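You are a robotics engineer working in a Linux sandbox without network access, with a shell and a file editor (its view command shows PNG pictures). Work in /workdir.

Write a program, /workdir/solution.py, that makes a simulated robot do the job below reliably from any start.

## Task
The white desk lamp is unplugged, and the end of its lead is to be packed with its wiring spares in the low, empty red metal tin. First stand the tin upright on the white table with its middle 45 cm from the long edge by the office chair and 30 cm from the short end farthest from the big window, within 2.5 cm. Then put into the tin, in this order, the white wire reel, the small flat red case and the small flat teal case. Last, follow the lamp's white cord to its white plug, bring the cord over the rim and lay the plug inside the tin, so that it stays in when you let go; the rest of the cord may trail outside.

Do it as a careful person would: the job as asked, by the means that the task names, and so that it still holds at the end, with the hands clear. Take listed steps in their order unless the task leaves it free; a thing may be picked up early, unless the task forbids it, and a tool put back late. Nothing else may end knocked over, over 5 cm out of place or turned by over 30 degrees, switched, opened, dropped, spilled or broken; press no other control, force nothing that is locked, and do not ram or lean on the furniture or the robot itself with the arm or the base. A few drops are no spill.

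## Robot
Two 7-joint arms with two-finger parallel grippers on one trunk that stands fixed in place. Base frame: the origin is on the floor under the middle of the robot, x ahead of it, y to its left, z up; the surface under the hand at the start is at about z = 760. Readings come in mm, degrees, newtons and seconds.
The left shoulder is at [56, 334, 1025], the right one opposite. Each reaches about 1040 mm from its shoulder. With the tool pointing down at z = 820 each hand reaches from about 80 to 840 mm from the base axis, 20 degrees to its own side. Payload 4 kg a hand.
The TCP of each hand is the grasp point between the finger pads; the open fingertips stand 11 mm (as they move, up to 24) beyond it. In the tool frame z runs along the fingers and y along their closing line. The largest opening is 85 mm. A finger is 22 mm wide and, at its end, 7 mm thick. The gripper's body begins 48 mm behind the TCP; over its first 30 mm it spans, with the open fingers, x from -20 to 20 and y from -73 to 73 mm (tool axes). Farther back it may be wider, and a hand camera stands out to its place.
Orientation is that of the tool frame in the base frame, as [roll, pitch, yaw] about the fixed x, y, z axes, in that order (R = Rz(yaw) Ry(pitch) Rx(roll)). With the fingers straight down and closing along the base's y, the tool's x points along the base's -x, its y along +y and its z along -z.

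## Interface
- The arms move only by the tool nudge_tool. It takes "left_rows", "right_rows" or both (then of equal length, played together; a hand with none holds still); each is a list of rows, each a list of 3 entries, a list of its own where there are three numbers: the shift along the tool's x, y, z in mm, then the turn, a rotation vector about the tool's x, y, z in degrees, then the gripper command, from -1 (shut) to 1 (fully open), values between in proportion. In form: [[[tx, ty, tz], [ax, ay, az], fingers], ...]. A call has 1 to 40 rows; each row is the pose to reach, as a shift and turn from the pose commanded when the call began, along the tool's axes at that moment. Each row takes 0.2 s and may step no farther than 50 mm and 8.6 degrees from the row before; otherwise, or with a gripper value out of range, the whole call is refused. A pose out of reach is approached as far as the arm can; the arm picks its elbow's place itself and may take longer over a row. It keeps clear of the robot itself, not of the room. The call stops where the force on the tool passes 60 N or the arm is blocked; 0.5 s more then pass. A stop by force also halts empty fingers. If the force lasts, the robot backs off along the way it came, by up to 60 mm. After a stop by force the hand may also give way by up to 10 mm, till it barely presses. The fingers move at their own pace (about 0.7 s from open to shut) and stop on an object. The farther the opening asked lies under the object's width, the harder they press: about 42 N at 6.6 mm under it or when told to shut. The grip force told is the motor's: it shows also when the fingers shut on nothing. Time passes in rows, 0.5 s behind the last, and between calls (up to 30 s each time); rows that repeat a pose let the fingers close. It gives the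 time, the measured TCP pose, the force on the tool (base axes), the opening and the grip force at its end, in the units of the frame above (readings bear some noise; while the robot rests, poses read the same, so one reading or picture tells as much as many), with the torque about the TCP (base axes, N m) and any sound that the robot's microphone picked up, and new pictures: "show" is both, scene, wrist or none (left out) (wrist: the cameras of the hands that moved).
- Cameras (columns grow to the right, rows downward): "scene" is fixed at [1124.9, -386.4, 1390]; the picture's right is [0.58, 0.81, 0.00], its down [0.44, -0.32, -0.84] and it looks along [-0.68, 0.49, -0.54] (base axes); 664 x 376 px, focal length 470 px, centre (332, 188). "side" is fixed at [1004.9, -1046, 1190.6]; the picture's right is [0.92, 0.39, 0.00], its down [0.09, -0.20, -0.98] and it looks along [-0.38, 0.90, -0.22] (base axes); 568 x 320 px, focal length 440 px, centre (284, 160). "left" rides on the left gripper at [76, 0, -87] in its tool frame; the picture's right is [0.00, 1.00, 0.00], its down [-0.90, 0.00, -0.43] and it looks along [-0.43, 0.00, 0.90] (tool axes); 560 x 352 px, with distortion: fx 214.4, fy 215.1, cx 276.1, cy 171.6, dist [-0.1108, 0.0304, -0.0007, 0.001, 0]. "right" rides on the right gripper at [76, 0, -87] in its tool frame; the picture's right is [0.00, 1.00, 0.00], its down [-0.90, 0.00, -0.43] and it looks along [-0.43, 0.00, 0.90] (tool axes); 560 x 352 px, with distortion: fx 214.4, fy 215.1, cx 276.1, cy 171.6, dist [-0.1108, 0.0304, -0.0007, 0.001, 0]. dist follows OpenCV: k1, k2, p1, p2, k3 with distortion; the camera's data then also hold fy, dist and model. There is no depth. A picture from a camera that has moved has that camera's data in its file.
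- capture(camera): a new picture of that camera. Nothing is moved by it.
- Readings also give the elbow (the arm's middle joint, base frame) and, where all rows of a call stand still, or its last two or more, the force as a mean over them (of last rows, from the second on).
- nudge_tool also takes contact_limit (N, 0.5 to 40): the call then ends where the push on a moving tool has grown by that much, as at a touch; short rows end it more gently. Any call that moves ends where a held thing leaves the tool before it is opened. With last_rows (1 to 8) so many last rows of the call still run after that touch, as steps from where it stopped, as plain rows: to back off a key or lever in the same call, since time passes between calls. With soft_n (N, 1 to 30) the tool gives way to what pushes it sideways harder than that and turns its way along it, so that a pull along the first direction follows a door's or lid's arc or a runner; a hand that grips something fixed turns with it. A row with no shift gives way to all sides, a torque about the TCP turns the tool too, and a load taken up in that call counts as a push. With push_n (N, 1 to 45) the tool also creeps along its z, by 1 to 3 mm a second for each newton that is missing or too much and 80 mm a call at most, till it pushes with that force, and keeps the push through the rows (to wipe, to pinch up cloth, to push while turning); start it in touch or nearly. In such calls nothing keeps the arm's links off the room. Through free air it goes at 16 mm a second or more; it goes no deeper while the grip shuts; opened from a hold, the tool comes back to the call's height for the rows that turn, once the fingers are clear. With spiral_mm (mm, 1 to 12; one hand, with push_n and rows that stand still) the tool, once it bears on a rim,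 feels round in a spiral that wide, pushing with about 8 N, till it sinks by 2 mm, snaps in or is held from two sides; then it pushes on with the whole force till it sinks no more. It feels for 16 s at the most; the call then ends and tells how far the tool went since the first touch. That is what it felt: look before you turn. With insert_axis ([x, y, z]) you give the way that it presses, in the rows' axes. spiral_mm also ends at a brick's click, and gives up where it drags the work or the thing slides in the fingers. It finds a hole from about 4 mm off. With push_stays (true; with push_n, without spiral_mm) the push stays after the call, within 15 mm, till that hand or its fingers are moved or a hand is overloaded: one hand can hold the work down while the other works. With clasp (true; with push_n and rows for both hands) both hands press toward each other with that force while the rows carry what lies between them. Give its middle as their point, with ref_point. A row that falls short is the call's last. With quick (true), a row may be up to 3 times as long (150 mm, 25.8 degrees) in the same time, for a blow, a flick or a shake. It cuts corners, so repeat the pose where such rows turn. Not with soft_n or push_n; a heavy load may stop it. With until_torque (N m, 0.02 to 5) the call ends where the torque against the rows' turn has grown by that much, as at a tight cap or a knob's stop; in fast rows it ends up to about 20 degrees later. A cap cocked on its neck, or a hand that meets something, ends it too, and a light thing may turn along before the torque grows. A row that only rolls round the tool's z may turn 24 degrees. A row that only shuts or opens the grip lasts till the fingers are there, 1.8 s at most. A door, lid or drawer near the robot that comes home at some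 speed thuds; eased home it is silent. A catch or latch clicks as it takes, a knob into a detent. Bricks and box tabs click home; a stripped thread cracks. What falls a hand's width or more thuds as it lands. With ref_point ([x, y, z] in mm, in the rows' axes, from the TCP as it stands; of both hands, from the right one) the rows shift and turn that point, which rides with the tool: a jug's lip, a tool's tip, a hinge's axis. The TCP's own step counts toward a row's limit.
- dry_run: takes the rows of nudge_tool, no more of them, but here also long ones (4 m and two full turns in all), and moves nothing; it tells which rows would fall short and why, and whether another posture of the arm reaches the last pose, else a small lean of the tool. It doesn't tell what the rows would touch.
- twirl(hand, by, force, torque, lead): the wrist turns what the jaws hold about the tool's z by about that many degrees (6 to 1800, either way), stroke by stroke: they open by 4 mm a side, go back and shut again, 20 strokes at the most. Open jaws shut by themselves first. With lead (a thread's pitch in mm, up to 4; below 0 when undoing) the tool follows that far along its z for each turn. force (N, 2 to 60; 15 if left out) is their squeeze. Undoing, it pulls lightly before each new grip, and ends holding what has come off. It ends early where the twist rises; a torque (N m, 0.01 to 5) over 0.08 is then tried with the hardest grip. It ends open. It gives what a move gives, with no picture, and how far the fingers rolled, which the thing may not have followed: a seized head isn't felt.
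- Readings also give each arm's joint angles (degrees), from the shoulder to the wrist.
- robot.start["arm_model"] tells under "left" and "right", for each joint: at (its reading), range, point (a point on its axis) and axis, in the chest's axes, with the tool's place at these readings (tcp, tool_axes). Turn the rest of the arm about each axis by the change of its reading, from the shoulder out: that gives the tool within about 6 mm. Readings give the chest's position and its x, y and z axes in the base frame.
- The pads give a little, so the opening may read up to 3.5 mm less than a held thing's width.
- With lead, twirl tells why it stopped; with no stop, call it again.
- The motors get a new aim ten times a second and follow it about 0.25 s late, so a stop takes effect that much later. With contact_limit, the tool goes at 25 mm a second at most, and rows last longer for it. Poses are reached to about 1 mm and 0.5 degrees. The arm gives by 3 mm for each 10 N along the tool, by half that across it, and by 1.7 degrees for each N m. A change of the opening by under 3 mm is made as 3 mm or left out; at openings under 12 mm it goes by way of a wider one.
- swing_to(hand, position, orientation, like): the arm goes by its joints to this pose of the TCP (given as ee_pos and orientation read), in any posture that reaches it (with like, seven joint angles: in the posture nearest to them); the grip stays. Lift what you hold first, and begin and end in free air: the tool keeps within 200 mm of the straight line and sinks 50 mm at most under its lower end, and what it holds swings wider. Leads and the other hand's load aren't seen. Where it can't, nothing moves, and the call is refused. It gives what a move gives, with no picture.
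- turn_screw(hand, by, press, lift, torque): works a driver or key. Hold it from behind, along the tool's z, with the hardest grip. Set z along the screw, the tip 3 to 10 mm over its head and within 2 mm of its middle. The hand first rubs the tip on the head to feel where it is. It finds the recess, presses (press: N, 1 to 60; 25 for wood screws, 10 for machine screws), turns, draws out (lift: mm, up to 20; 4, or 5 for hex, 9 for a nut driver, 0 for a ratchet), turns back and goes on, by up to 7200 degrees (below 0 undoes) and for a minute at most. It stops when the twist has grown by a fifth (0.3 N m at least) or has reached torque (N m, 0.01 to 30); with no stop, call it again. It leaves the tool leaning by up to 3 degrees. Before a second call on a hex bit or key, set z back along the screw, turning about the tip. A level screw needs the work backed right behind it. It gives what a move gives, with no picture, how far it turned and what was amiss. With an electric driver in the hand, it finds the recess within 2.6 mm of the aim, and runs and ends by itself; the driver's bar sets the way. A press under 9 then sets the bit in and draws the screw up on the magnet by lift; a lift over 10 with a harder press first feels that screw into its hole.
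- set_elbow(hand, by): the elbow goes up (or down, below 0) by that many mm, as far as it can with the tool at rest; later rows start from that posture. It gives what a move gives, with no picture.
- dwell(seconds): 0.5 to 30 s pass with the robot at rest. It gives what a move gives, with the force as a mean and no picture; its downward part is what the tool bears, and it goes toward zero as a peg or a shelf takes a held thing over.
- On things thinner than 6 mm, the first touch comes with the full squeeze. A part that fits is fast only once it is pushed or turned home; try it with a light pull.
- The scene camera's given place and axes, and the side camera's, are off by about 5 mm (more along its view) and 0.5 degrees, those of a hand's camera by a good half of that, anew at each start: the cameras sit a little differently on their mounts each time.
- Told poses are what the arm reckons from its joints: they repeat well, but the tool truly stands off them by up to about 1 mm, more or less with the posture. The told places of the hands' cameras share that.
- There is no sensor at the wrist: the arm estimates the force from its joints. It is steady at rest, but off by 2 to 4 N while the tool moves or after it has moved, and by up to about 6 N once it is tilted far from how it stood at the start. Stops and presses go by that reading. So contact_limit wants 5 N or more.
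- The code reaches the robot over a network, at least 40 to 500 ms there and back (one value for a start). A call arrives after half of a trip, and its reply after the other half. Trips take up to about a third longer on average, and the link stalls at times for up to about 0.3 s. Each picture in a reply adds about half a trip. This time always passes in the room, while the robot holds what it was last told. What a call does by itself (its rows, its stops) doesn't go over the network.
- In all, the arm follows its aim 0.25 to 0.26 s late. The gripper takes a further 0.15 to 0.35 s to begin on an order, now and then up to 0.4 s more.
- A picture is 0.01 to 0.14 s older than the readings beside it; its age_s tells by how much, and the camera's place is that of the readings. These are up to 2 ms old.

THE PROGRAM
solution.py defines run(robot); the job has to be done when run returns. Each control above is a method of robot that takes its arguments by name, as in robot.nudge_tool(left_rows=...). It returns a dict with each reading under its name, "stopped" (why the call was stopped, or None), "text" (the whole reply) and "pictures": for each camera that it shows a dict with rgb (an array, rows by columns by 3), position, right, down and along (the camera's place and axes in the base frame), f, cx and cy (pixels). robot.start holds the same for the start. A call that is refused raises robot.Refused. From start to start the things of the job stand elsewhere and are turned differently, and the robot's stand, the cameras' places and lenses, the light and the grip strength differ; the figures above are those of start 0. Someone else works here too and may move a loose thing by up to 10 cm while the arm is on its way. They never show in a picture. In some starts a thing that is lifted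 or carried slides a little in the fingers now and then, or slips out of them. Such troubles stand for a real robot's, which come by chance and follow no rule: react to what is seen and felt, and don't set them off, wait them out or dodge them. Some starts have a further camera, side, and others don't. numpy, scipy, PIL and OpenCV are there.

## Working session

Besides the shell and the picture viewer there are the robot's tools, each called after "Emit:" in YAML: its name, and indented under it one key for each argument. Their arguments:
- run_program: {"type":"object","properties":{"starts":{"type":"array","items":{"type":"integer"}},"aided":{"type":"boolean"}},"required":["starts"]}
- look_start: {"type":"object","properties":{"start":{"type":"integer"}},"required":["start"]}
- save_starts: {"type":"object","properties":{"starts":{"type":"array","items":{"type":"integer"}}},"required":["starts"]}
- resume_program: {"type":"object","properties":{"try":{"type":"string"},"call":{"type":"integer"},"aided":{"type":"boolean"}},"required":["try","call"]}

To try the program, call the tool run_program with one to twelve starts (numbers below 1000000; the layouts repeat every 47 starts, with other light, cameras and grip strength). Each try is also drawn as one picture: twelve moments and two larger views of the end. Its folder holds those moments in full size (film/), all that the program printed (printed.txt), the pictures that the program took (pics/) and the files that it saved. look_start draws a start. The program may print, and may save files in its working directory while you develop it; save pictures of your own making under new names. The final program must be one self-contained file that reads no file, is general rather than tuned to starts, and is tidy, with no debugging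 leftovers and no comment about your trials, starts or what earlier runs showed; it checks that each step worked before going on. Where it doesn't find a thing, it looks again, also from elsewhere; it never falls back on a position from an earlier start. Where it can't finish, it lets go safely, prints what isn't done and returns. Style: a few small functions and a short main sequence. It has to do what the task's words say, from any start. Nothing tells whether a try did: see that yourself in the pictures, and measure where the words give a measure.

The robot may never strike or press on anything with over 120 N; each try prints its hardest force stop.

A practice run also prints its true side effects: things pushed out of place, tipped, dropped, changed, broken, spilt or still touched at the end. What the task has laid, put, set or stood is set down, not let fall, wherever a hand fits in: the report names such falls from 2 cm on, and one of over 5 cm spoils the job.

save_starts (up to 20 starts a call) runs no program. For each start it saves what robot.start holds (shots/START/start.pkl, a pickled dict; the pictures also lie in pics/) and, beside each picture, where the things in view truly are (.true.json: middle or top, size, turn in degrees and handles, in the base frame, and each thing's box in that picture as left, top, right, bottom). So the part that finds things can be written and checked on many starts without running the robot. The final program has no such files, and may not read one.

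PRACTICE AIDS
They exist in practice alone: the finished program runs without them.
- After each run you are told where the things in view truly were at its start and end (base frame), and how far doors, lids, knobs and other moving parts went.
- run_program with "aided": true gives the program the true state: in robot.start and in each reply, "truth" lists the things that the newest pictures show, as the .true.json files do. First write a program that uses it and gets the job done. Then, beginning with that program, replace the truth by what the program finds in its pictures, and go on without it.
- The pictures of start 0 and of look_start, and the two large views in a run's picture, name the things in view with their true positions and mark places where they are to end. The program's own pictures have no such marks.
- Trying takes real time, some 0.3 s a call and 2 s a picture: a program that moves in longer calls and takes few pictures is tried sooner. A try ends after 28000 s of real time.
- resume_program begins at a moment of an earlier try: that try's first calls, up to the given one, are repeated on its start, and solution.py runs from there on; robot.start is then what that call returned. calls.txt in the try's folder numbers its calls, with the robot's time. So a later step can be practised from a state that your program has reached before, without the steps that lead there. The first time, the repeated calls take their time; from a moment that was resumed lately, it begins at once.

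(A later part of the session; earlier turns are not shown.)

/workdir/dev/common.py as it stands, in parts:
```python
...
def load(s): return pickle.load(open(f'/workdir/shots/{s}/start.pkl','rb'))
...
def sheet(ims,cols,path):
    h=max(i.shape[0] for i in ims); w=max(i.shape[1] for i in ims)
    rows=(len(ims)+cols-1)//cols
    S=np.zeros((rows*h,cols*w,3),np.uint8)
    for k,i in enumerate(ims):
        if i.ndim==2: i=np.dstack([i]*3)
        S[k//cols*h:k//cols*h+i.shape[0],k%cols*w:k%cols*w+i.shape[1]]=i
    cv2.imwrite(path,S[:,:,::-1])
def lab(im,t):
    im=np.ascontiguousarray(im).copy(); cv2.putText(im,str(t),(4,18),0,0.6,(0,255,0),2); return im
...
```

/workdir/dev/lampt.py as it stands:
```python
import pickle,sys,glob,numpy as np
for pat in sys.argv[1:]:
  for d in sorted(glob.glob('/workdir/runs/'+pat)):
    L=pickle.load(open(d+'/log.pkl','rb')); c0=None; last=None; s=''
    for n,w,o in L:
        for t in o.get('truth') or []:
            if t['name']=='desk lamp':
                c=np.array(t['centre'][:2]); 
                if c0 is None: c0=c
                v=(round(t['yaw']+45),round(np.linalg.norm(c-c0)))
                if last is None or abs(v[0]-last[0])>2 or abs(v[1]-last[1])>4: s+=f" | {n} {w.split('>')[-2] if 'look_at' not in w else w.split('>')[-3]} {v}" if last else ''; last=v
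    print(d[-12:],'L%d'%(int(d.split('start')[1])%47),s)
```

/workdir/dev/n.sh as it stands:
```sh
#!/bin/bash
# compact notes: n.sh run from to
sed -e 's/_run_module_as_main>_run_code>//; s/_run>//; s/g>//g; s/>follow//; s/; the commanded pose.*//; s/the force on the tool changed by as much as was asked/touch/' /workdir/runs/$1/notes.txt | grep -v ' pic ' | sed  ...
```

Emit:
run_program:
  starts: [773,775,777,778,780,781,784,785,786,796,797,798]
  aided: true

```text
start 773: the program ran to its end; ended at 374 s after 210 calls; force stops 0; side effects: none; picture: runs/055_start773/film.png
truly, at the start (base frame, mm): scrap tin middle [378.0, 57.0, 790.0], turned -48.0 degrees; wire reel middle [779.0, -37.0, 770.0], turned 13.0 degrees; clip case middle [587.0, 188.0, 767.0], turned 100.0 degrees; washer case middle [627.0, -205.0, 767.0], turned 58.0 degrees; desk lamp plug middle [1013.0, 499.0, 780.0], turned 143.0 degrees
truly, at the end (base frame, mm): scrap tin middle [784.0, 104.0, 790.0], turned -32.0 degrees; wire reel middle [791.0, 93.0, 774.0], turned -10.0 degrees; clip case middle [792.0, 93.0, 791.0], turned 37.0 degrees; washer case middle [793.0, 91.0, 805.0], turned 37.0 degrees; desk lamp plug middle [771.0, 124.0, 814.0], turned -144.0 degrees
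truly, parts that move: desk lamp head turns from 0 (shut) to 70 (open) degrees: -0 at the start, -0 to -0 on the way, -0 at the end; desk lamp switch slides from 0 (shut) to 16 (open) mm: 0 at the start, 0 to 0 on the way, 0 at the end
Trouble in laying the plug into the tin: the plug left the fingers.
The tin stands at its place, packed.
END plug [-24, 2, 54] t25 lamp 19.0 layings 1

start 775: the program ran to its end; ended at 372 s after 180 calls; force stops 0; side effects: none; picture: runs/055_start775/film.png
truly, at the start (base frame, mm): scrap tin middle [573.0, 144.0, 790.0], turned -51.0 degrees; wire reel middle [460.0, 59.0, 770.0], turned -160.0 degrees; clip case middle [554.0, -118.0, 767.0], turned -33.0 degrees; washer case middle [827.0, 40.0, 767.0], turned 82.0 degrees; desk lamp plug middle [1027.0, 489.0, 779.0], turned -133.0 degrees
truly, at the end (base frame, mm): scrap tin middle [790.0, 184.0, 790.0], turned -52.0 degrees; wire reel middle [800.0, 174.0, 774.0], turned -175.0 degrees; clip case middle [799.0, 175.0, 791.0], turned 43.0 degrees; washer case middle [801.0, 172.0, 805.0], turned 44.0 degrees; desk lamp plug middle [783.0, 202.0, 813.0], turned -143.0 degrees
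truly, parts that move: desk lamp head turns from 0 (shut) to 70 (open) degrees: -0 at the start, -0 to -0 on the way, -0 at the end; desk lamp switch slides from 0 (shut) to 16 (open) mm: 0 at the start, 0 to 0 on the way, 0 at the end
Trouble in putting the red case into the tin: the red case isn't as it was last seen.
The tin stands at its place, packed.
END plug [-18, 7, 53] t3 lamp 0.0 layings 1

start 777: the program ran to its end; ended at 336 s after 182 calls; force stops 0; side effects: none; picture: runs/055_start777/film.png
truly, at the start (base frame, mm): scrap tin middle [585.0, 170.0, 790.0], turned -61.0 degrees; wire reel middle [825.0, -75.0, 770.0], turned -70.0 degrees; clip case middle [571.0, -8.0, 767.0], turned -93.0 degrees; washer case middle [897.0, -249.0, 767.0], turned -42.0 degrees; desk lamp plug middle [934.0, 5.0, 780.0], turned 36.0 degrees; thread spool middle [785.0, -389.0, 782.0], turned -45.0 degrees
truly, at the end (base frame, mm): scrap tin middle [822.0, 73.0, 790.0], turned -77.0 degrees; wire reel middle [829.0, 62.0, 774.0], turned -94.0 degrees; clip case middle [829.0, 63.0, 791.0], turned -150.0 degrees; washer case middle [831.0, 64.0, 805.0], turned -161.0 degrees; desk lamp plug middle [824.0, 90.0, 813.0], turned 43.0 degrees
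truly, parts that move: desk lamp head turns from 0 (shut) to 70 (open) degrees: -0 at the start, -0 to -0 on the way, -0 at the end; desk lamp switch slides from 0 (shut) to 16 (open) mm: 0 at the start, 0 to 0 on the way, 0 at the end; stapler arm turns from 0 (shut) to 9 (open) degrees: -0 at the start, -0 to -0 on the way, -0 at the end
The tin stands at its place, packed.
END plug [-13, 12, 53] t9 lamp 0.0 layings 1

start 778: the program ran to its end; ended at 306 s after 174 calls; force stops 0; side effects: none; picture: runs/055_start778/film.png
truly, at the start (base frame, mm): scrap tin middle [573.0, 61.0, 790.0], turned -81.0 degrees; wire reel middle [544.0, -180.0, 770.0], turned 52.0 degrees; clip case middle [498.0, -76.0, 767.0], turned -26.0 degrees; washer case middle [879.0, -92.0, 767.0], turned 88.0 degrees; desk lamp plug middle [835.0, 215.0, 779.0], turned 163.0 degrees
truly, at the end (base frame, mm): scrap tin middle [817.0, 73.0, 790.0], turned -67.0 degrees; wire reel middle [823.0, 60.0, 774.0], turned 46.0 degrees; clip case middle [824.0, 62.0, 791.0], turned 37.0 degrees; washer case middle [827.0, 60.0, 805.0], turned 37.0 degrees; desk lamp plug middle [804.0, 95.0, 818.0], turned 147.0 degrees
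truly, parts that move: desk lamp head turns from 0 (shut) to 70 (open) degrees: -0 at the start, -0 to -0 on the way, -0 at the end; desk lamp switch slides from 0 (shut) to 16 (open) mm: 0 at the start, 0 to 0 on the way, 0 at the end; stapler arm turns from 0 (shut) to 9 (open) degrees: -0 at the start, -0 to -0 on the way, -0 at the end
The tin stands at its place, packed.
END plug [-25, 2, 58] t25 lamp 0.0 layings 1

start 780: the program ran to its end; ended at 314 s after 177 calls; force stops 0; side effects: none; picture: runs/055_start780/film.png
truly, at the start (base frame, mm): scrap tin middle [513.0, 191.0, 790.0], turned -43.0 degrees; wire reel middle [513.0, -185.0, 770.0], turned 156.0 degrees; clip case middle [556.0, 57.0, 767.0], turned -54.0 degrees; washer case middle [533.0, -264.0, 767.0], turned -122.0 degrees; desk lamp plug middle [667.0, 190.0, 781.0], turned 63.0 degrees
truly, at the end (base frame, mm): scrap tin middle [748.0, 73.0, 790.0], turned -44.0 degrees; wire reel middle [757.0, 61.0, 774.0], turned 148.0 degrees; clip case middle [755.0, 62.0, 791.0], turned -146.0 degrees; washer case middle [757.0, 60.0, 805.0], turned -147.0 degrees; desk lamp plug middle [732.0, 85.0, 810.0], turned 47.0 degrees
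truly, parts that move: desk lamp head turns from 0 (shut) to 70 (open) degrees: -0 at the start, -0 to -0 on the way, -0 at the end; desk lamp switch slides from 0 (shut) to 16 (open) mm: 0 at the start, 0 to 0 on the way, 0 at the end
Trouble in putting the reel into the tin: the reel isn't as it was last seen.
The tin stands at its place, packed.
END plug [-19, -6, 50] t15 lamp 0.0 layings 1

start 781: the program ran to its end; ended at 576 s after 273 calls; force stops 0; side effects: none; picture: runs/055_start781/film.png
truly, at the start (base frame, mm): scrap tin middle [832.0, 122.0, 790.0], turned 7.0 degrees; art table top top [1117.0, -368.0, 760.0], turned -45.0 degrees; wire reel middle [811.0, -118.0, 770.0], turned 13.0 degrees; clip case middle [562.0, -69.0, 767.0], turned -164.0 degrees; washer case middle [780.0, -49.0, 767.0], turned 132.0 degrees; desk lamp plug middle [1004.0, 562.0, 781.0], turned -123.0 degrees
truly, at the end (base frame, mm): scrap tin middle [787.0, 181.0, 790.0], turned 22.0 degrees; wire reel middle [795.0, 173.0, 774.0], turned -26.0 degrees; clip case middle [796.0, 172.0, 791.0], turned -137.0 degrees; washer case middle [798.0, 169.0, 805.0], turned -135.0 degrees; desk lamp plug middle [778.0, 195.0, 811.0], turned 18.0 degrees
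truly, parts that move: desk lamp head turns from 0 (shut) to 70 (open) degrees: -0 at the start, -0 to -0 on the way, -0 at the end; desk lamp switch slides from 0 (shut) to 16 (open) mm: 0 at the start, 0 to 0 on the way, 0 at the end; stapler arm turns from 0 (shut) to 9 (open) degrees: -0 at the start, -0 to -0 on the way, -0 at the end
Trouble in putting the reel into the tin: the reel left the fingers.
Trouble in laying the plug into the tin: the grip on the plug is 0 mm wide.
Trouble in laying the plug into the tin: the plug doesn't go down into the tin.
Trouble in laying the plug into the tin: the left arm was stopped: stopped in row 9 (left hand): the arm was blocked; the commanded pose is now the measured one.
The tin stands at its place, packed.
END plug [-16, 3, 51] t14 lamp 17.0 layings 1

start 784: the program ran to its end; ended at 904 s after 416 calls; force stops 0; side effects: none; picture: runs/055_start784/film.png
truly, at the start (base frame, mm): scrap tin middle [661.0, 33.0, 790.0], turned 157.0 degrees; art table top top [1082.0, -474.0, 760.0], turned -45.0 degrees; wire reel middle [657.0, -347.0, 770.0], turned -141.0 degrees; clip case middle [310.0, -64.0, 767.0], turned 136.0 degrees; washer case middle [767.0, -87.0, 767.0], turned -91.0 degrees; desk lamp plug middle [842.0, 153.0, 779.0], turned 23.0 degrees
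truly, at the end (base frame, mm): scrap tin middle [744.0, 59.0, 790.0], turned 163.0 degrees; wire reel middle [751.0, 47.0, 774.0], turned 114.0 degrees; clip case middle [750.0, 55.0, 791.0], turned -171.0 degrees; washer case middle [749.0, 50.0, 805.0], turned -162.0 degrees; desk lamp plug middle [739.0, 88.0, 820.0], turned 121.0 degrees
truly, parts that move: desk lamp head turns from 0 (shut) to 70 (open) degrees: -0 at the start, -0 to -0 on the way, -0 at the end; desk lamp switch slides from 0 (shut) to 16 (open) mm: 0 at the start, 0 to 0 on the way, 0 at the end; stapler arm turns from 0 (shut) to 9 (open) degrees: -0 at the start, -0 to -0 on the way, -0 at the end
Trouble in laying the plug into the tin: the plug doesn't lie down in the tin.
Trouble in laying the plug into the tin: the plug doesn't lie down in the tin.
Trouble in laying the plug into the tin: the plug doesn't lie down in the tin.
Trouble in laying the plug into the tin: the plug lies askew in the fingers.
Trouble in laying the plug into the tin: the grip on the plug is 0 mm wide.
The tin stands at its place, packed.
END plug [-27, 12, 60] t10 lamp 23.0 layings 4

start 785: the program ran to its end; ended at 237 s after 140 calls; force stops 0; side effects: none; picture: runs/055_start785/film.png
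truly, at the start (base frame, mm): scrap tin middle [589.0, 73.0, 790.0], turned 178.0 degrees; art table top top [1082.0, -473.0, 760.0], turned -45.0 degrees; wire reel middle [319.0, -63.0, 770.0], turned 134.0 degrees; clip case middle [390.0, -88.0, 767.0], turned -147.0 degrees; washer case middle [513.0, -162.0, 767.0], turned -104.0 degrees; desk lamp plug middle [683.0, 230.0, 779.0], turned 180.0 degrees
truly, at the end (base frame, mm): scrap tin middle [748.0, 70.0, 790.0], turned -167.0 degrees; wire reel middle [756.0, 59.0, 774.0], turned 141.0 degrees; clip case middle [756.0, 60.0, 791.0], turned -146.0 degrees; washer case middle [757.0, 57.0, 805.0], turned -145.0 degrees; desk lamp plug middle [734.0, 91.0, 814.0], turned -145.0 degrees
truly, parts that move: desk lamp head turns from 0 (shut) to 70 (open) degrees: -0 at the start, -0 to -0 on the way, -0 at the end; desk lamp switch slides from 0 (shut) to 16 (open) mm: 0 at the start, 0 to 0 on the way, 0 at the end
The tin stands at its place, packed.
END plug [-25, 0, 54] t28 lamp 0.0 layings 1

start 786: the program ran to its end; ended at 404 s after 178 calls; force stops 0; side effects: none; picture: runs/055_start786/film.png
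truly, at the start (base frame, mm): scrap tin middle [621.0, 47.0, 790.0], turned 32.0 degrees; art table top top [1117.0, -438.0, 760.0], turned -45.0 degrees; wire reel middle [717.0, -114.0, 770.0], turned -86.0 degrees; clip case middle [352.0, -34.0, 767.0], turned 153.0 degrees; washer case middle [745.0, -196.0, 767.0], turned -96.0 degrees; desk lamp plug middle [1020.0, 497.0, 776.0], turned -69.0 degrees; thread spool middle [750.0, -353.0, 782.0], turned -45.0 degrees
truly, at the end (base frame, mm): scrap tin middle [786.0, 99.0, 790.0], turned 46.0 degrees; art table top top [1117.0, -438.0, 760.0], turned -45.0 degrees; wire reel middle [796.0, 89.0, 774.0], turned -115.0 degrees; clip case middle [794.0, 89.0, 791.0], turned -142.0 degrees; washer case middle [795.0, 87.0, 805.0], turned -144.0 degrees; desk lamp plug middle [782.0, 115.0, 810.0], turned 40.0 degrees
truly, parts that move: desk lamp head turns from 0 (shut) to 70 (open) degrees: -0 at the start, -0 to -0 on the way, -0 at the end; desk lamp switch slides from 0 (shut) to 16 (open) mm: 0 at the start, 0 to 0 on the way, 0 at the end
The tin stands at its place, packed.
END plug [-15, 7, 50] t19 lamp 11.0 layings 1

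start 796: the program ran to its end; ended at 315 s after 173 calls; force stops 0; side effects: none; picture: runs/055_start796/film.png
truly, at the start (base frame, mm): scrap tin middle [721.0, 7.0, 790.0], turned -63.0 degrees; art table top top [1117.0, -438.0, 760.0], turned -45.0 degrees; wire reel middle [454.0, 48.0, 770.0], turned 48.0 degrees; clip case middle [547.0, 57.0, 767.0], turned -71.0 degrees; washer case middle [834.0, -116.0, 767.0], turned -179.0 degrees; desk lamp plug middle [1004.0, 491.0, 781.0], turned -102.0 degrees
truly, at the end (base frame, mm): scrap tin middle [778.0, 102.0, 790.0], turned -51.0 degrees; wire reel middle [788.0, 93.0, 774.0], turned 20.0 degrees; clip case middle [785.0, 90.0, 791.0], turned -154.0 degrees; washer case middle [787.0, 91.0, 805.0], turned -156.0 degrees; desk lamp plug middle [781.0, 120.0, 817.0], turned -2.0 degrees
truly, parts that move: desk lamp head turns from 0 (shut) to 70 (open) degrees: -0 at the start, -0 to -0 on the way, -0 at the end; desk lamp switch slides from 0 (shut) to 16 (open) mm: 0 at the start, 0 to 0 on the way, 0 at the end; stapler arm turns from 0 (shut) to 9 (open) degrees: -0 at the start, -0 to -0 on the way, -0 at the end
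The tin stands at its place, packed.
END plug [-12, 13, 57] t95 lamp 3.0 layings 1

start 797: the program ran to its end; ended at 342 s after 200 calls; force stops 0; side effects: none; picture: runs/055_start797/film.png
truly, at the start (base frame, mm): scrap tin middle [688.0, 35.0, 790.0], turned 66.0 degrees; art table top top [1117.0, -438.0, 760.0], turned -45.0 degrees; wire reel middle [431.0, 49.0, 770.0], turned 55.0 degrees; clip case middle [517.0, 2.0, 767.0], turned 132.0 degrees; washer case middle [779.0, -92.0, 767.0], turned 142.0 degrees; desk lamp plug middle [930.0, 93.0, 779.0], turned 1.0 degrees
truly, at the end (base frame, mm): scrap tin middle [791.0, 112.0, 790.0], turned 86.0 degrees; wire reel middle [801.0, 103.0, 774.0], turned 37.0 degrees; clip case middle [800.0, 103.0, 791.0], turned 40.0 degrees; washer case middle [802.0, 100.0, 805.0], turned -142.0 degrees; desk lamp plug middle [771.0, 122.0, 813.0], turned -47.0 degrees
truly, parts that move: desk lamp head turns from 0 (shut) to 70 (open) degrees: -0 at the start, -0 to -0 on the way, -0 at the end; desk lamp switch slides from 0 (shut) to 16 (open) mm: 0 at the start, 0 to 0 on the way, 0 at the end; stapler arm turns from 0 (shut) to 9 (open) degrees: -0 at the start, -0 to -0 on the way, -0 at the end
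Trouble in laying the plug into the tin: the plug left the fingers.
The tin stands at its place, packed.
END plug [-20, -10, 53] t45 lamp 15.0 layings 1

start 798: the program ran to its end; ended at 677 s after 356 calls; force stops 0; side effects: none; picture: runs/055_start798/film.png
truly, at the start (base frame, mm): scrap tin middle [542.0, 147.0, 790.0], turned 138.0 degrees; art table top top [1117.0, -438.0, 760.0], turned -45.0 degrees; wire reel middle [529.0, -63.0, 770.0], turned 167.0 degrees; clip case middle [451.0, -151.0, 767.0], turned -86.0 degrees; washer case middle [636.0, -344.0, 767.0], turned 138.0 degrees; desk lamp plug middle [1006.0, 492.0, 782.0], turned -2.0 degrees
truly, at the end (base frame, mm): scrap tin middle [783.0, 112.0, 790.0], turned 134.0 degrees; wire reel middle [791.0, 100.0, 774.0], turned 151.0 degrees; clip case middle [791.0, 100.0, 791.0], turned -147.0 degrees; washer case middle [792.0, 98.0, 805.0], turned -148.0 degrees; desk lamp plug middle [774.0, 131.0, 819.0], turned 59.0 degrees
truly, parts that move: desk lamp head turns from 0 (shut) to 70 (open) degrees: -0 at the start, -0 to -0 on the way, -0 at the end; desk lamp switch slides from 0 (shut) to 16 (open) mm: 0 at the start, 0 to 0 on the way, -0 at the end
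Trouble in putting the teal case into the tin: the teal case left the fingers.
Trouble in laying the plug into the tin: the grip on the plug is 0 mm wide.
Trouble in laying the plug into the tin: the plug doesn't go down into the tin.
Trouble in laying the plug into the tin: the plug doesn't lie down in the tin.
Trouble in laying the plug into the tin: the plug doesn't lie down in the tin.
The tin stands at its place, packed.
END plug [-21, 4, 59] t14 lamp 21.0 layings 3
```

```bash
cd /workdir/dev; bash n.sh 055_start781 > /tmp/n.txt; k=$(grep -n "was blocked" /tmp/n.txt | head -1 | cut -d: -f1); sed -n "$((k-22)),$((k+14))p" /tmp/n.txt | cut -c1-205
```

```text
>> plan_move plug
   plan ('left', 30, 18.1, [282.0, 451.0, 65.0], 'mark', -20.1) sleeve askew 0 tip -35,1 tilt 15 lean -1 twist 3 gap 30 BERTH yaw -15 dip 15 roll 0 tilt 15 lean -0 twist 131 strain 66
187 lay_plutake>travel>move l t 381.3 [773.8, 506.0, 898.8] [180.0, -31.5, -26.7] F [2.3, -0.5, -2.4] w 85.1 0.0 [-40, 58, -40, 60, 13, 47, 42] 1252  
188 lay_plutake>travel>move l t 384.2 [824.9, 442.1, 868.0] [-179.2, -14.6, 10.6] F [1.1, -0.9, -1.0] w 85.1 0.0 [-11, 66, -14, 30, 15, 70, -7] 1196  
confirm_plug 1.6 [2.  0.7 0. ]
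190 attempt>lay_plutake>grip l t 387.7 [825.0, 441.5, 867.8] [-179.2, -14.5, 10.6] F [1.4, -1.1, -1.1] w 30.4 0.0 [-11, 66, -14, 30, 15, 70, -7] 1196  
191 attempt>lay_plutake>move l t 388.9 [830.4, 442.8, 844.0] [-179.2, -14.5, 10.6] F [0.6, -2.0, -0.7] w 30.4 0.1 [-11, 68, -14, 29, 15, 69, -7] 1181  
192 attempt>lay_plutake>feel l t 391.6 [841.5, 444.9, 803.8] [-179.2, -14.5, 10.6] F [1.1, -0.9, -1.1] w 30.4 0.1 [-10, 73, -13, 25, 15, 68, -7] 1147  
194 attempt>lay_plutake>grip l t 394.1 [841.5, 445.0, 803.1] [-179.2, -14.5, 10.6] F [1.4, -1.2, -1.1] w 9.9 43.8 [-10, 73, -13, 26, 15, 67, -7] 1147  
195 attempt>lay_plutake>move l t 396.3 [841.3, 444.6, 849.3] [-179.2, -14.5, 10.6] F [0.9, -2.0, -1.8] w 9.9 43.7 [-10, 72, -13, 21, 15, 74, -6] 1158  
196 lay_plulower_plutravel>move l t 399.2 [841.2, 443.0, 898.6] [-179.1, -14.7, 10.8] F [4.6, -1.6, -2.1] w 9.7 43.8 [-9, 72, -13, 11, 14, 83, -5] 1155  
197 lay_plulower_plutravel>move l t 404.1 [815.0, 309.5, 900.9] [-179.8, -25.0, -2.1] F [1.6, -0.2, -3.7] w 9.2 44.3 [-5, 53, -16, 58, 18, 46, -10] 1282  
198 lay_plulower_plutravel>move l t 412.2 [790.0, 171.6, 900.0] [179.9, 15.4, 118.2] F [2.3, -0.3, -2.4] w 3.9 43.6 [7, 65, -2, 26, -10, 80, -125] 1202  
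199 lay_plulower_plutravel>move l t 413.3 [790.2, 171.7, 899.1] [-179.9, 14.6, 118.1] F [1.9, 0.2, -2.1] w 3.9 43.6 [7, 66, -2, 23, -10, 82, -125] 1194  
   fit tin 1 88 [788.  183.5] err [-1.   3.5] -0.0
201 attempt>lay_plulower_plumove l t 415.2 [785.3, 174.1, 893.6] [-179.8, 15.2, 118.6] F [2.2, -0.7, -2.0] w 3.9 44.1 [6, 64, -2, 29, -11, 78, -124] 1208  
202 attempt>lay_plulower_plufeel l t 417.0 [787.2, 174.7, 886.2] [179.7, 15.3, 118.3] F [2.1, -0.8, -0.6] w 3.9 43.6 [6, 64, -2, 30, -11, 77, -124] 1208 stopped in row 5 (left hand): touch
short 37.2 predicted 61.9
204 attempt>lay_plulower_plumove l t 418.9 [785.4, 175.5, 898.0] [-179.8, 14.5, 118.3] F [1.9, 0.1, -2.6] w 3.9 44.0 [7, 65, -2, 26, -10, 81, -125] 1204  
TROUBLE the plug doesn't go down into the tin
205 attempt>recover>set_down>travel>move l t 420.1 [784.8, 176.1, 900.5] [-179.8, 14.5, 118.3] F [1.9, -0.4, -2.5] w 3.9 43.7 [7, 65, -2, 26, -10, 81, -125] 1205  
206 attempt>recover>set_down>travel>move l t 421.1 [785.7, 174.3, 899.5] [-179.8, 14.5, 118.3] F [1.9, -0.4, -2.2] w 3.9 43.4 [7, 65, -2, 26, -10, 81, -125] 1203  
207 attempt>recover>set_down>travel>move l t 424.3 [794.2, 168.1, 882.6] [178.5, 17.0, 117.5] F [-0.6, 0.1, 1.2] w 3.9 41.7 [6, 64, -2, 32, -12, 73, -123] 1210 stopped in row 9 (left hand): the arm was blo
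TROUBLE the left arm was stopped: stopped in row 9 (left hand): the arm was blocked
208 attempt>recover>set_down>travel>move l t 425.9 [794.6, 168.7, 897.6] [178.5, 17.0, 117.5] F [1.6, 0.0, -2.7] w 3.9 44.0 [6, 64, -2, 30, -12, 76, -123] 1212  
209 attempt>recover>set_down>travel>move l t 431.6 [837.0, 318.6, 899.4] [178.4, 17.0, 129.5] F [-0.2, -1.0, -1.4] w 3.9 43.6 [-4, 76, 0, 2, -13, 91, -127] 1130  
210 attempt>recover>set_down>travel>move l t 434.4 [839.8, 318.8, 839.1] [178.5, 16.9, 129.6] F [0.1, -0.9, -3.0] w 3.9 43.9 [-4, 74, 0, 18, -13, 78, -124] 1143  
211 attempt>recover>set_down>feel l t 436.3 [841.6, 319.0, 834.0] [178.3, 17.3, 129.5] F [1.4, -1.3, -0.4] w 3.9 43.8 [-4, 74, 0, 19, -13, 76, -124] 1143 stopped in row 5 (left hand): touch
212 attempt>recover>set_down>let_go>grip l t 438.0 [839.6, 318.6, 832.8] [178.7, 17.0, 129.6] F [0.5, -1.4, -1.3] w 22.1 0.1 [-4, 74, 0, 18, -13, 77, -124] 1141  
213 attempt>recover>set_down>let_go>move l t 441.1 [820.5, 340.7, 929.4] [178.2, 17.3, 129.5] F [0.3, -1.1, -1.1] w 22.1 0.0 [-6, 66, 0, 18, -13, 85, -124] 1192  
>> lay_plug
>> inspect_tin
214 inspect_tin>look_at>travel>move l t 443.3 [700.6, 340.3, 930.1] [178.2, 17.5, 129.5] F [1.2, -0.5, -2.0] w 85.1 0.1 [-9, 43, -2, 68, -14, 59, -116] 1335  
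215 inspect_tin>look_at>travel>move l t 447.4 [719.8, 118.3, 899.0] [-179.5, -60.6, 43.1] F [-0.1, 0.1, -1.6] w 85.1 0.0 [51, 60, 22, 69, 51, 58, -114] 1232  
217 inspect_tin>look_at>travel>move l t 449.3 [719.4, 118.6, 899.9] [-179.7, -60.5, 42.8] F [-0.1, 0.3, -2.1] w 85.1 0.0 [51, 60, 22, 69, 51, 57, -114] 1234  
218 inspect_tin>look_at>travel>move l t 452.3 [735.6, 194.0, 900.1] [-179.9, -24.9, -11.6] F [0.2, -1.6, -2.1] w 84.9 0.1 [-10, 50, -43, 76, 48, 45, -32] 1299  
219 lay_plufresh_pluinspect_tin>look_at>travel>raise_elbow l t 455.1 [735.4, 193.7, 899.9] [-179.9, -24.9, -11.5] F [0.3, -0.8, -1.0] w 85.1 0.0 [9, 43, -3, 77, 4, 36, -3] 1334  
```

```bash
cd /workdir/dev; bash n.sh 055_start784 | grep -E "plan.*strain|   in tin|TROUBLE|predicted|   plug \[" | cut -c1-200 | sed -e 's/reel .*teal case/teal/' | tail -32; python lampt.py '055_*' | grep '|'
```

```text
   plan ('left', 60, 7.3, [209.0, 610.0, 29.0], 'mark', -41.7) side askew 0 tip -10,4 tilt 32 lean 1 twist 55 gap 30 strain 7
   in tin: teal [141, -73, 7] t0 plug [-118, 149, 26] t41 tin-goal [-3.7  0.3] tilt 0
   in tin: teal [141, -74, 7] t0 plug [-119, 149, 26] t41 tin-goal [-2.7  0.3] tilt 0
   in tin: teal [139, -74, 7] t0 plug [-121, 149, 26] t41 tin-goal [-1.7 -1.7] tilt 0
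   in tin: teal [15, -1, 45] t0 plug [-124, 148, 26] t41 tin-goal [ 0.3 -3.7] tilt 0
   plug [218.1 616.4  30.8] boot -50.6 pitch -28.5 roll -17.6 up 0.8 score 223.7 err [ 3.6 -2.2 -3. ] -5.7 tilt 41
   plan ('left', 66, 16.6, [284.0, 453.0, 64.0], 'mark', -29.6) side askew 25 tip 5,4 tilt 18 lean -3 twist 65 gap 30 BERTH yaw 0 dip 0 roll 0 tilt 48 lean 0 twist 36 strain 35
short 9.3 predicted 61.0
   in tin: teal [16, -2, 45] t0 plug [-6, -1, 66] t29 tin-goal [ 1.3 -3.7] tilt 0
TROUBLE the plug doesn't lie down in the tin
   in tin: teal [16, -2, 45] t0 plug [-6, -1, 66] t29 tin-goal [ 1.3 -3.7] tilt 0
   plan ('left', 60, 9.5, [285.0, 454.0, 59.0], 'mark', -29.2) side askew 8 tip -10,-4 tilt 22 lean -18 twist 20 gap 10 BERTH yaw 90 dip 15 roll 0 tilt 39 lean 0 twist 56 strain 75
short 21.8 predicted 51.6
   in tin: teal [14, -7, 45] t0 plug [-16, 31, 65] t8 tin-goal [-11.7 -10.7] tilt 0
TROUBLE the plug doesn't lie down in the tin
   in tin: teal [14, -7, 45] t0 plug [-16, 31, 65] t8 tin-goal [-11.7 -10.7] tilt 0
   plan ('left', 60, 8.9, [281.0, 439.0, 62.0], 'mark', -32.8) side askew 8 tip 15,9 tilt 24 lean 1 twist 17 gap 15 BERTH yaw -0 dip 15 roll 0 tilt 39 lean 0 twist 35 strain 53
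short 17.2 predicted 58.8
   in tin: teal [15, -3, 45] t0 plug [-2, -29, 71] t44 tin-goal [-6.7 -7.7] tilt 0
TROUBLE the plug doesn't lie down in the tin
   in tin: teal [15, -3, 45] t0 plug [-2, -29, 71] t44 tin-goal [-6.7 -7.7] tilt 0
   plan ('left', 60, 24.8, [282.0, 446.0, 59.0], 'mark', -57.7) side askew 45 tip 10,4 tilt 22 lean -6 twist 22 gap 17 BERTH yaw 90 dip 15 roll 15 tilt 53 lean -14 twist 42 strain 60
TROUBLE the plug lies askew in the fingers
   in tin: teal [11, 0, 45] t0 plug [-197, 106, 21] t54 tin-goal [-6.7 -7.7] tilt 0
   plug [132.7 575.4  25.9] boot 17.3 pitch -12.4 roll 51.6 up 0.6 score 234.8 err [ 2.5 -1.  -0.6] 3.2 tilt 54
   plan ('left', 30, 21.8, [282.0, 446.0, 59.0], 'mark', -50.5) sleeve askew 0 tip 35,7 tilt 35 lean -32 twist 21 gap 30 BERTH yaw 75 dip 45 roll 15 tilt 45 lean 4 twist 39 strain 67
TROUBLE the grip on the plug is 0 mm wide
   in tin: teal [11, 0, 45] t0 plug [-211, 105, 21] t54 tin-goal [-6.7 -7.7] tilt 0
   plug [118.7 576.4  25.4] boot 9.1 pitch -12.9 roll 52.8 up 0.6 score 228.4 err [ 3.4 -0.7 -0.9] 3.5 tilt 54
   plan ('left', 60, 9.8, [282.0, 446.0, 59.0], 'mark', -52.4) side askew 11 tip -10,-0 tilt 48 lean -47 twist 25 gap 30 BERTH yaw 90 dip 15 roll 0 tilt 15 lean 0 twist 56 strain 71
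short 20.4 predicted 51.6
   in tin: teal [10, -1, 45] t0 plug [-27, 12, 60] t10 tin-goal [ -7.7 -11.7] tilt 0
055_start773 L21  | 189 lower_plug (19, 25)
055_start781 L29  | 200 lower_plug (14, 19) | 252 lower_plug (17, 22)
055_start784 L32  | 166 lower_plug (12, 16) | 258 lower_plug (23, 31)
055_start786 L34  | 159 lower_plug (11, 12)
055_start796 L44  | 127 inspect_plug (3, 3)
055_start797 L45  | 183 lower_plug (15, 20)
055_start798 L46  | 202 lower_plug (21, 26)
```

```bash
cd /workdir/dev; for d in ../runs/0[345]*; do [ -f $d/notes.txt ] && grep -v ' pic ' $d/notes.txt | grep -A8 -E "TROUBLE the .* (doesn't go down|lies askew)" | awk -v r=$(basename $d) '/TROUBLE/{t=$0} /set_down>feel|TROUBLE the left/{print r, t, "|", $0}' | sed -e 's/_run_module_as_main>_run_code>//; s/_run>//; s/g>//g; s/attempt>recover>//; s/>follow//; s/; the commanded.*//; s/TROUBLE //g' | cut -c1-210; done | tail -20; bash n.sh 055_start798 | grep -E "plan.*strain|   in tin|TROUBLE|predicted|   plug \[" | cut -c1-200 | sed -e 's/reel .*teal case/teal/' | tail -22
```

```text
033_start78 the plug doesn't go down into the tin | 288 set_down>feel>_watched l t 690.1 [790.5, 331.4, 814.1] [166.9, 6.6, 98.3] F [-2.1, -3.1, 0.8] w 36.4 43.7 [-9, 62, -18, 51, 14, 55, -104] 1225 stopped in 
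033_start79 the plug doesn't go down into the tin | 184 set_down>feel>_watched l t 386.6 [730.2, 276.4, 809.7] [179.4, -27.0, -79.9] F [-2.1, 0.1, 1.7] w 39.7 38.9 [-19, 66, -32, 53, 2, 63, 84] 1200 stopped in 
038_start238 the plug doesn't go down into the tin | 136 set_down>feel l t 259.2 [827.3, 282.4, 823.6] [-158.8, -8.0, -78.2] F [-2.1, 1.6, -0.4] w 10.8 44.9 [8, 60, 15, 55, -21, 45, 85] 1234 stopped in row 6 (l
038_start238 the plug lies askew in the fingers | 203 set_down>feel l t 404.9 [826.3, 291.7, 829.6] [173.8, -22.6, -47.4] F [-0.1, 2.6, -0.9] w 4.7 44.5 [-6, 73, -2, 24, -21, 76, 58] 1149 stopped in row 5 (left
042_start384 the plug doesn't go down into the tin | 288 set_down>feel l t 600.6 [881.0, 249.7, 829.6] [-175.3, -30.1, -53.8] F [-0.6, -0.4, 0.6] w 5.2 34.5 [-10, 76, -39, 27, 17, 59, 52] 1132 stopped in row 5 
045_start403 the plug lies askew in the fingers | 386 set_down>feel l t 710.7 [803.3, 367.1, 808.3] [147.2, 3.8, 23.6] F [3.3, -0.7, -0.3] w 5.5 33.1 [-15, 77, 8, 23, -42, 82, -2] 1120 stopped in row 7 (left ha
045_start541 the plug lies askew in the fingers | 159 set_down>feel l t 274.6 [830.6, 339.7, 789.4] [-172.1, -44.4, -78.1] F [-1.5, 0.5, 5.1] w 9.7 40.4 [-20, 81, -13, 26, -34, 72, 103] 1093  
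045_start682 the plug lies askew in the fingers | 141 set_down>feel l t 264.9 [864.6, 342.5, 820.0] [-160.0, -25.0, -30.1] F [1.4, 2.0, 2.3] w 26.1 42.5 [-10, 65, -31, 56, 53, 40, -6] 1208 stopped in row 5 (lef
045_start682 the plug lies askew in the fingers | 164 set_down>feel l t 307.3 [862.5, 343.7, 799.7] [-163.0, -19.4, -27.7] F [0.6, -0.2, 1.3] w 42.5 42.6 [-6, 68, -25, 46, 40, 48, 4] 1186 stopped in row 7 (left
045_start682 the plug lies askew in the fingers | 187 set_down>feel l t 349.0 [864.2, 343.9, 796.5] [-162.0, -16.9, -28.7] F [-2.5, 0.0, 3.9] w 42.9 42.7 [-6, 71, -30, 42, 47, 53, 4] 1167  
045_start682 the plug lies askew in the fingers | 210 set_down>feel l t 395.1 [862.8, 343.5, 799.9] [-158.0, -19.8, -30.8] F [-0.6, 1.1, 0.7] w 43.3 41.5 [-4, 66, -20, 51, 43, 42, 0] 1199 stopped in row 7 (left
045_start682 the plug lies askew in the fingers | 235 set_down>feel l t 437.9 [865.1, 342.1, 812.5] [-161.2, -17.9, -30.8] F [1.6, 0.5, 2.7] w 24.2 43.0 [-7, 69, -31, 44, 47, 52, 5] 1181 stopped in row 5 (left 
045_start682 the plug lies askew in the fingers | 260 set_down>feel l t 487.1 [859.5, 347.1, 815.9] [-166.5, -30.7, -33.3] F [1.3, 1.2, 2.3] w 24.2 42.5 [-5, 60, -3, 61, -9, 27, 41] 1236 stopped in row 6 (left 
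045_start682 the plug doesn't go down into the tin | 298 set_down>feel l t 563.7 [826.1, 332.7, 817.0] [-179.8, -9.0, -12.5] F [-0.7, 0.9, 0.0] w 10.1 43.0 [0, 74, 6, 19, -7, 78, 15] 1141 stopped in row 6 (left
045_start682 the plug lies askew in the fingers | 325 set_down>feel l t 617.2 [866.5, 341.0, 811.9] [-158.2, -25.3, -43.6] F [-2.7, 1.2, 0.1] w 25.0 43.0 [-1, 61, 1, 60, -3, 27, 42] 1231 stopped in row 6 (left 
055_start781 the left arm was stopped: stopped in row 9 (left hand): the arm was blocked
055_start781 the left arm was stopped: stopped in row 9 (left hand): the arm was blocked
055_start784 the plug lies askew in the fingers | 305 set_down>feel l t 651.0 [798.5, 269.1, 820.5] [-173.7, -21.3, -37.4] F [-0.1, 1.8, 1.9] w 26.9 37.9 [-2, 57, -7, 61, -2, 41, 36] 1254 stopped in row 4 (left
055_start798 the plug doesn't go down into the tin | 210 set_down>feel l t 364.3 [830.0, 308.2, 810.4] [179.6, -38.8, -65.0] F [1.6, -0.3, 3.1] w 37.6 39.3 [-15, 75, -11, 32, -30, 68, 88] 1136 stopped in row 5 
   plug [204.3 915.2  25.5] boot -85.4 pitch 41.9 roll -0.1 up 0.7 score 191.0 err [ 1.3 -1.1  1.5] -3.4 tilt 39
   plan ('left', 30, 48.5, [277.0, 456.0, 59.0], 'mark', -81.5) sleeve askew 0 tip 18,-21 tilt 59 lean -47 twist 67 gap 8 BERTH yaw 90 dip 75 roll -105 tilt 15 lean 1 twist 49 strain 56
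   plan ('left', 30, 48.5, [163.0, 663.0, 26.0], 'mark', -124.9) sleeve askew 0 tip 18,-21 tilt 59 lean -47 twist 67 gap 8 strain 2
   plug [198.4 660.4  28.6] boot -28.7 pitch 18.8 roll -0.1 up 0.9 score 195.4 err [-0.5  1.2 -0.4] -1.8 tilt 29
   plan ('left', 60, 13.6, [277.0, 456.0, 62.0], 'mark', -14.4) side askew 11 tip 10,9 tilt 43 lean -11 twist 84 gap 30 BERTH yaw -0 dip 15 roll 0 tilt 39 lean 0 twist 36 strain 16
short 29.7 predicted 58.8
TROUBLE the plug doesn't go down into the tin
   in tin: teal [16, 1, 45] t0 plug [-145, 136, 21] t46 tin-goal [-0.5  3.7] tilt 0
   plug [166.5 607.8  28. ] boot -58.1 pitch 24.4 roll 32.4 up 0.7 score 186.8 err [ 1.7 -0.1  0. ] -0.4 tilt 46
   plan ('left', 60, 15.1, [278.0, 455.0, 62.0], 'mark', -32.8) side askew 11 tip -0,-4 tilt 29 lean -27 twist 102 gap 30 BERTH yaw 75 dip 30 roll -0 tilt 18 lean 0 twist 39 strain 84
short 6.7 predicted 59.4
   in tin: teal [16, 0, 45] t0 plug [-13, 15, 70] t41 tin-goal [-0.5  3.7] tilt 0
TROUBLE the plug doesn't lie down in the tin
   in tin: teal [16, 0, 45] t0 plug [-13, 15, 70] t41 tin-goal [-0.5  3.7] tilt 0
   plan ('left', 66, 18.8, [277.0, 455.0, 59.0], 'mark', -48.4) side askew 18 tip 10,0 tilt 23 lean -20 twist 18 gap 11 BERTH yaw 90 dip 15 roll 15 tilt 53 lean -14 twist 41 strain 59
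short 23.2 predicted 52.3
   in tin: teal [16, -1, 45] t0 plug [-18, 19, 69] t34 tin-goal [-1.5  5.7] tilt 0
TROUBLE the plug doesn't lie down in the tin
   in tin: teal [16, -1, 45] t0 plug [-18, 19, 69] t34 tin-goal [-1.5  5.7] tilt 0
   plan ('left', 66, 21.1, [275.0, 457.0, 64.0], 'mark', -60.9) side askew 25 tip 10,4 tilt 26 lean -8 twist 11 gap 15 BERTH yaw -0 dip 0 roll 0 tilt 48 lean 0 twist 37 strain 61
short 18.7 predicted 61.0
   in tin: teal [17, -1, 45] t0 plug [-21, 4, 59] t14 tin-goal [-1.5  6.7] tilt 0
```

```bash
cd /workdir/dev; python mine9.py '054*' '055*' | tail -8; for r in 784 798; do grep -A1 "^short.*predicted" ../runs/055_start$r/notes.txt | grep pic | cut -d' ' -f1 | tr '\n' ','; echo; done; cat > crop.py <<'E'
import sys,pickle,glob
from common import *
import cv2
ims=[]
for a in sys.argv[2:]:
    run,ns=a.split(':'); L={n:(w,o) for n,w,o in pickle.load(open(glob.glob(f'/workdir/runs/{run}')[0]+'/log.pkl','rb'))}
    for n in ns.split(','):
        for k,p in L[int(n)][1]['pictures'].items():
            ims.append(lab(np.ascontiguousarray(p['rgb'][40:340,120:440]),f'{run[-3:]} {n}'))
sheet(ims,int(sys.argv[1]),'/workdir/tmp/a.png')
E
python crop.py 4 055_start784:$(grep -A1 "^short.*predicted" ../runs/055_start784/notes.txt | grep pic | cut -d' ' -f1 | paste -sd,) 055_start798:$(grep -A1 "^short.*predicted" ../runs/055_start798/notes.txt | grep pic | cut -d' ' -f1 | paste -sd,)
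```

```text
stop 68 99 4 2 35.5
055_781 L29 1 sleeve (-15, 15, 0) s 66 want [-20, -1] 53 stop [-4, -1, 68] tilt (15, 42) tin 0 end [-98, 81, 20, 59] 203
055_784 L32 1 side (0, 0, 0) s 35 want [-22, 0] 52 stop [-19, 1, 56] tilt (0, 5) tin 0 end [-6, -1, 66, 29] 169
055_784 L32 2 side (90, 15, 0) s 75 want [-22, 2] 42 stop [-22, 17, 59] tilt (15, 16) tin 0 end [-16, 31, 65, 8] 217
055_784 L32 3 side (0, 15, 0) s 53 want [-20, 0] 50 stop [-17, -7, 60] tilt (15, 13) tin 0 end [-2, -29, 71, 44] 261
055_798 L46 1 side (0, 15, 0) s 16 want [-20, 0] 50 stop [-12, 3, 73] tilt (15, 24) tin 0 end [-145, 136, 21, 46] 205
055_798 L46 2 side (75, 30, 0) s 84 want [-21, 5] 51 stop [-21, 12, 54] tilt (30, 39) tin 0 end [-13, 15, 70, 41] 257
055_798 L46 3 side (90, 15, 15) s 59 want [-24, 2] 43 stop [-25, 3, 60] tilt (21, 25) tin 0 end [-18, 19, 69, 34] 298
169,217,261,398,
205,257,298,337,
```

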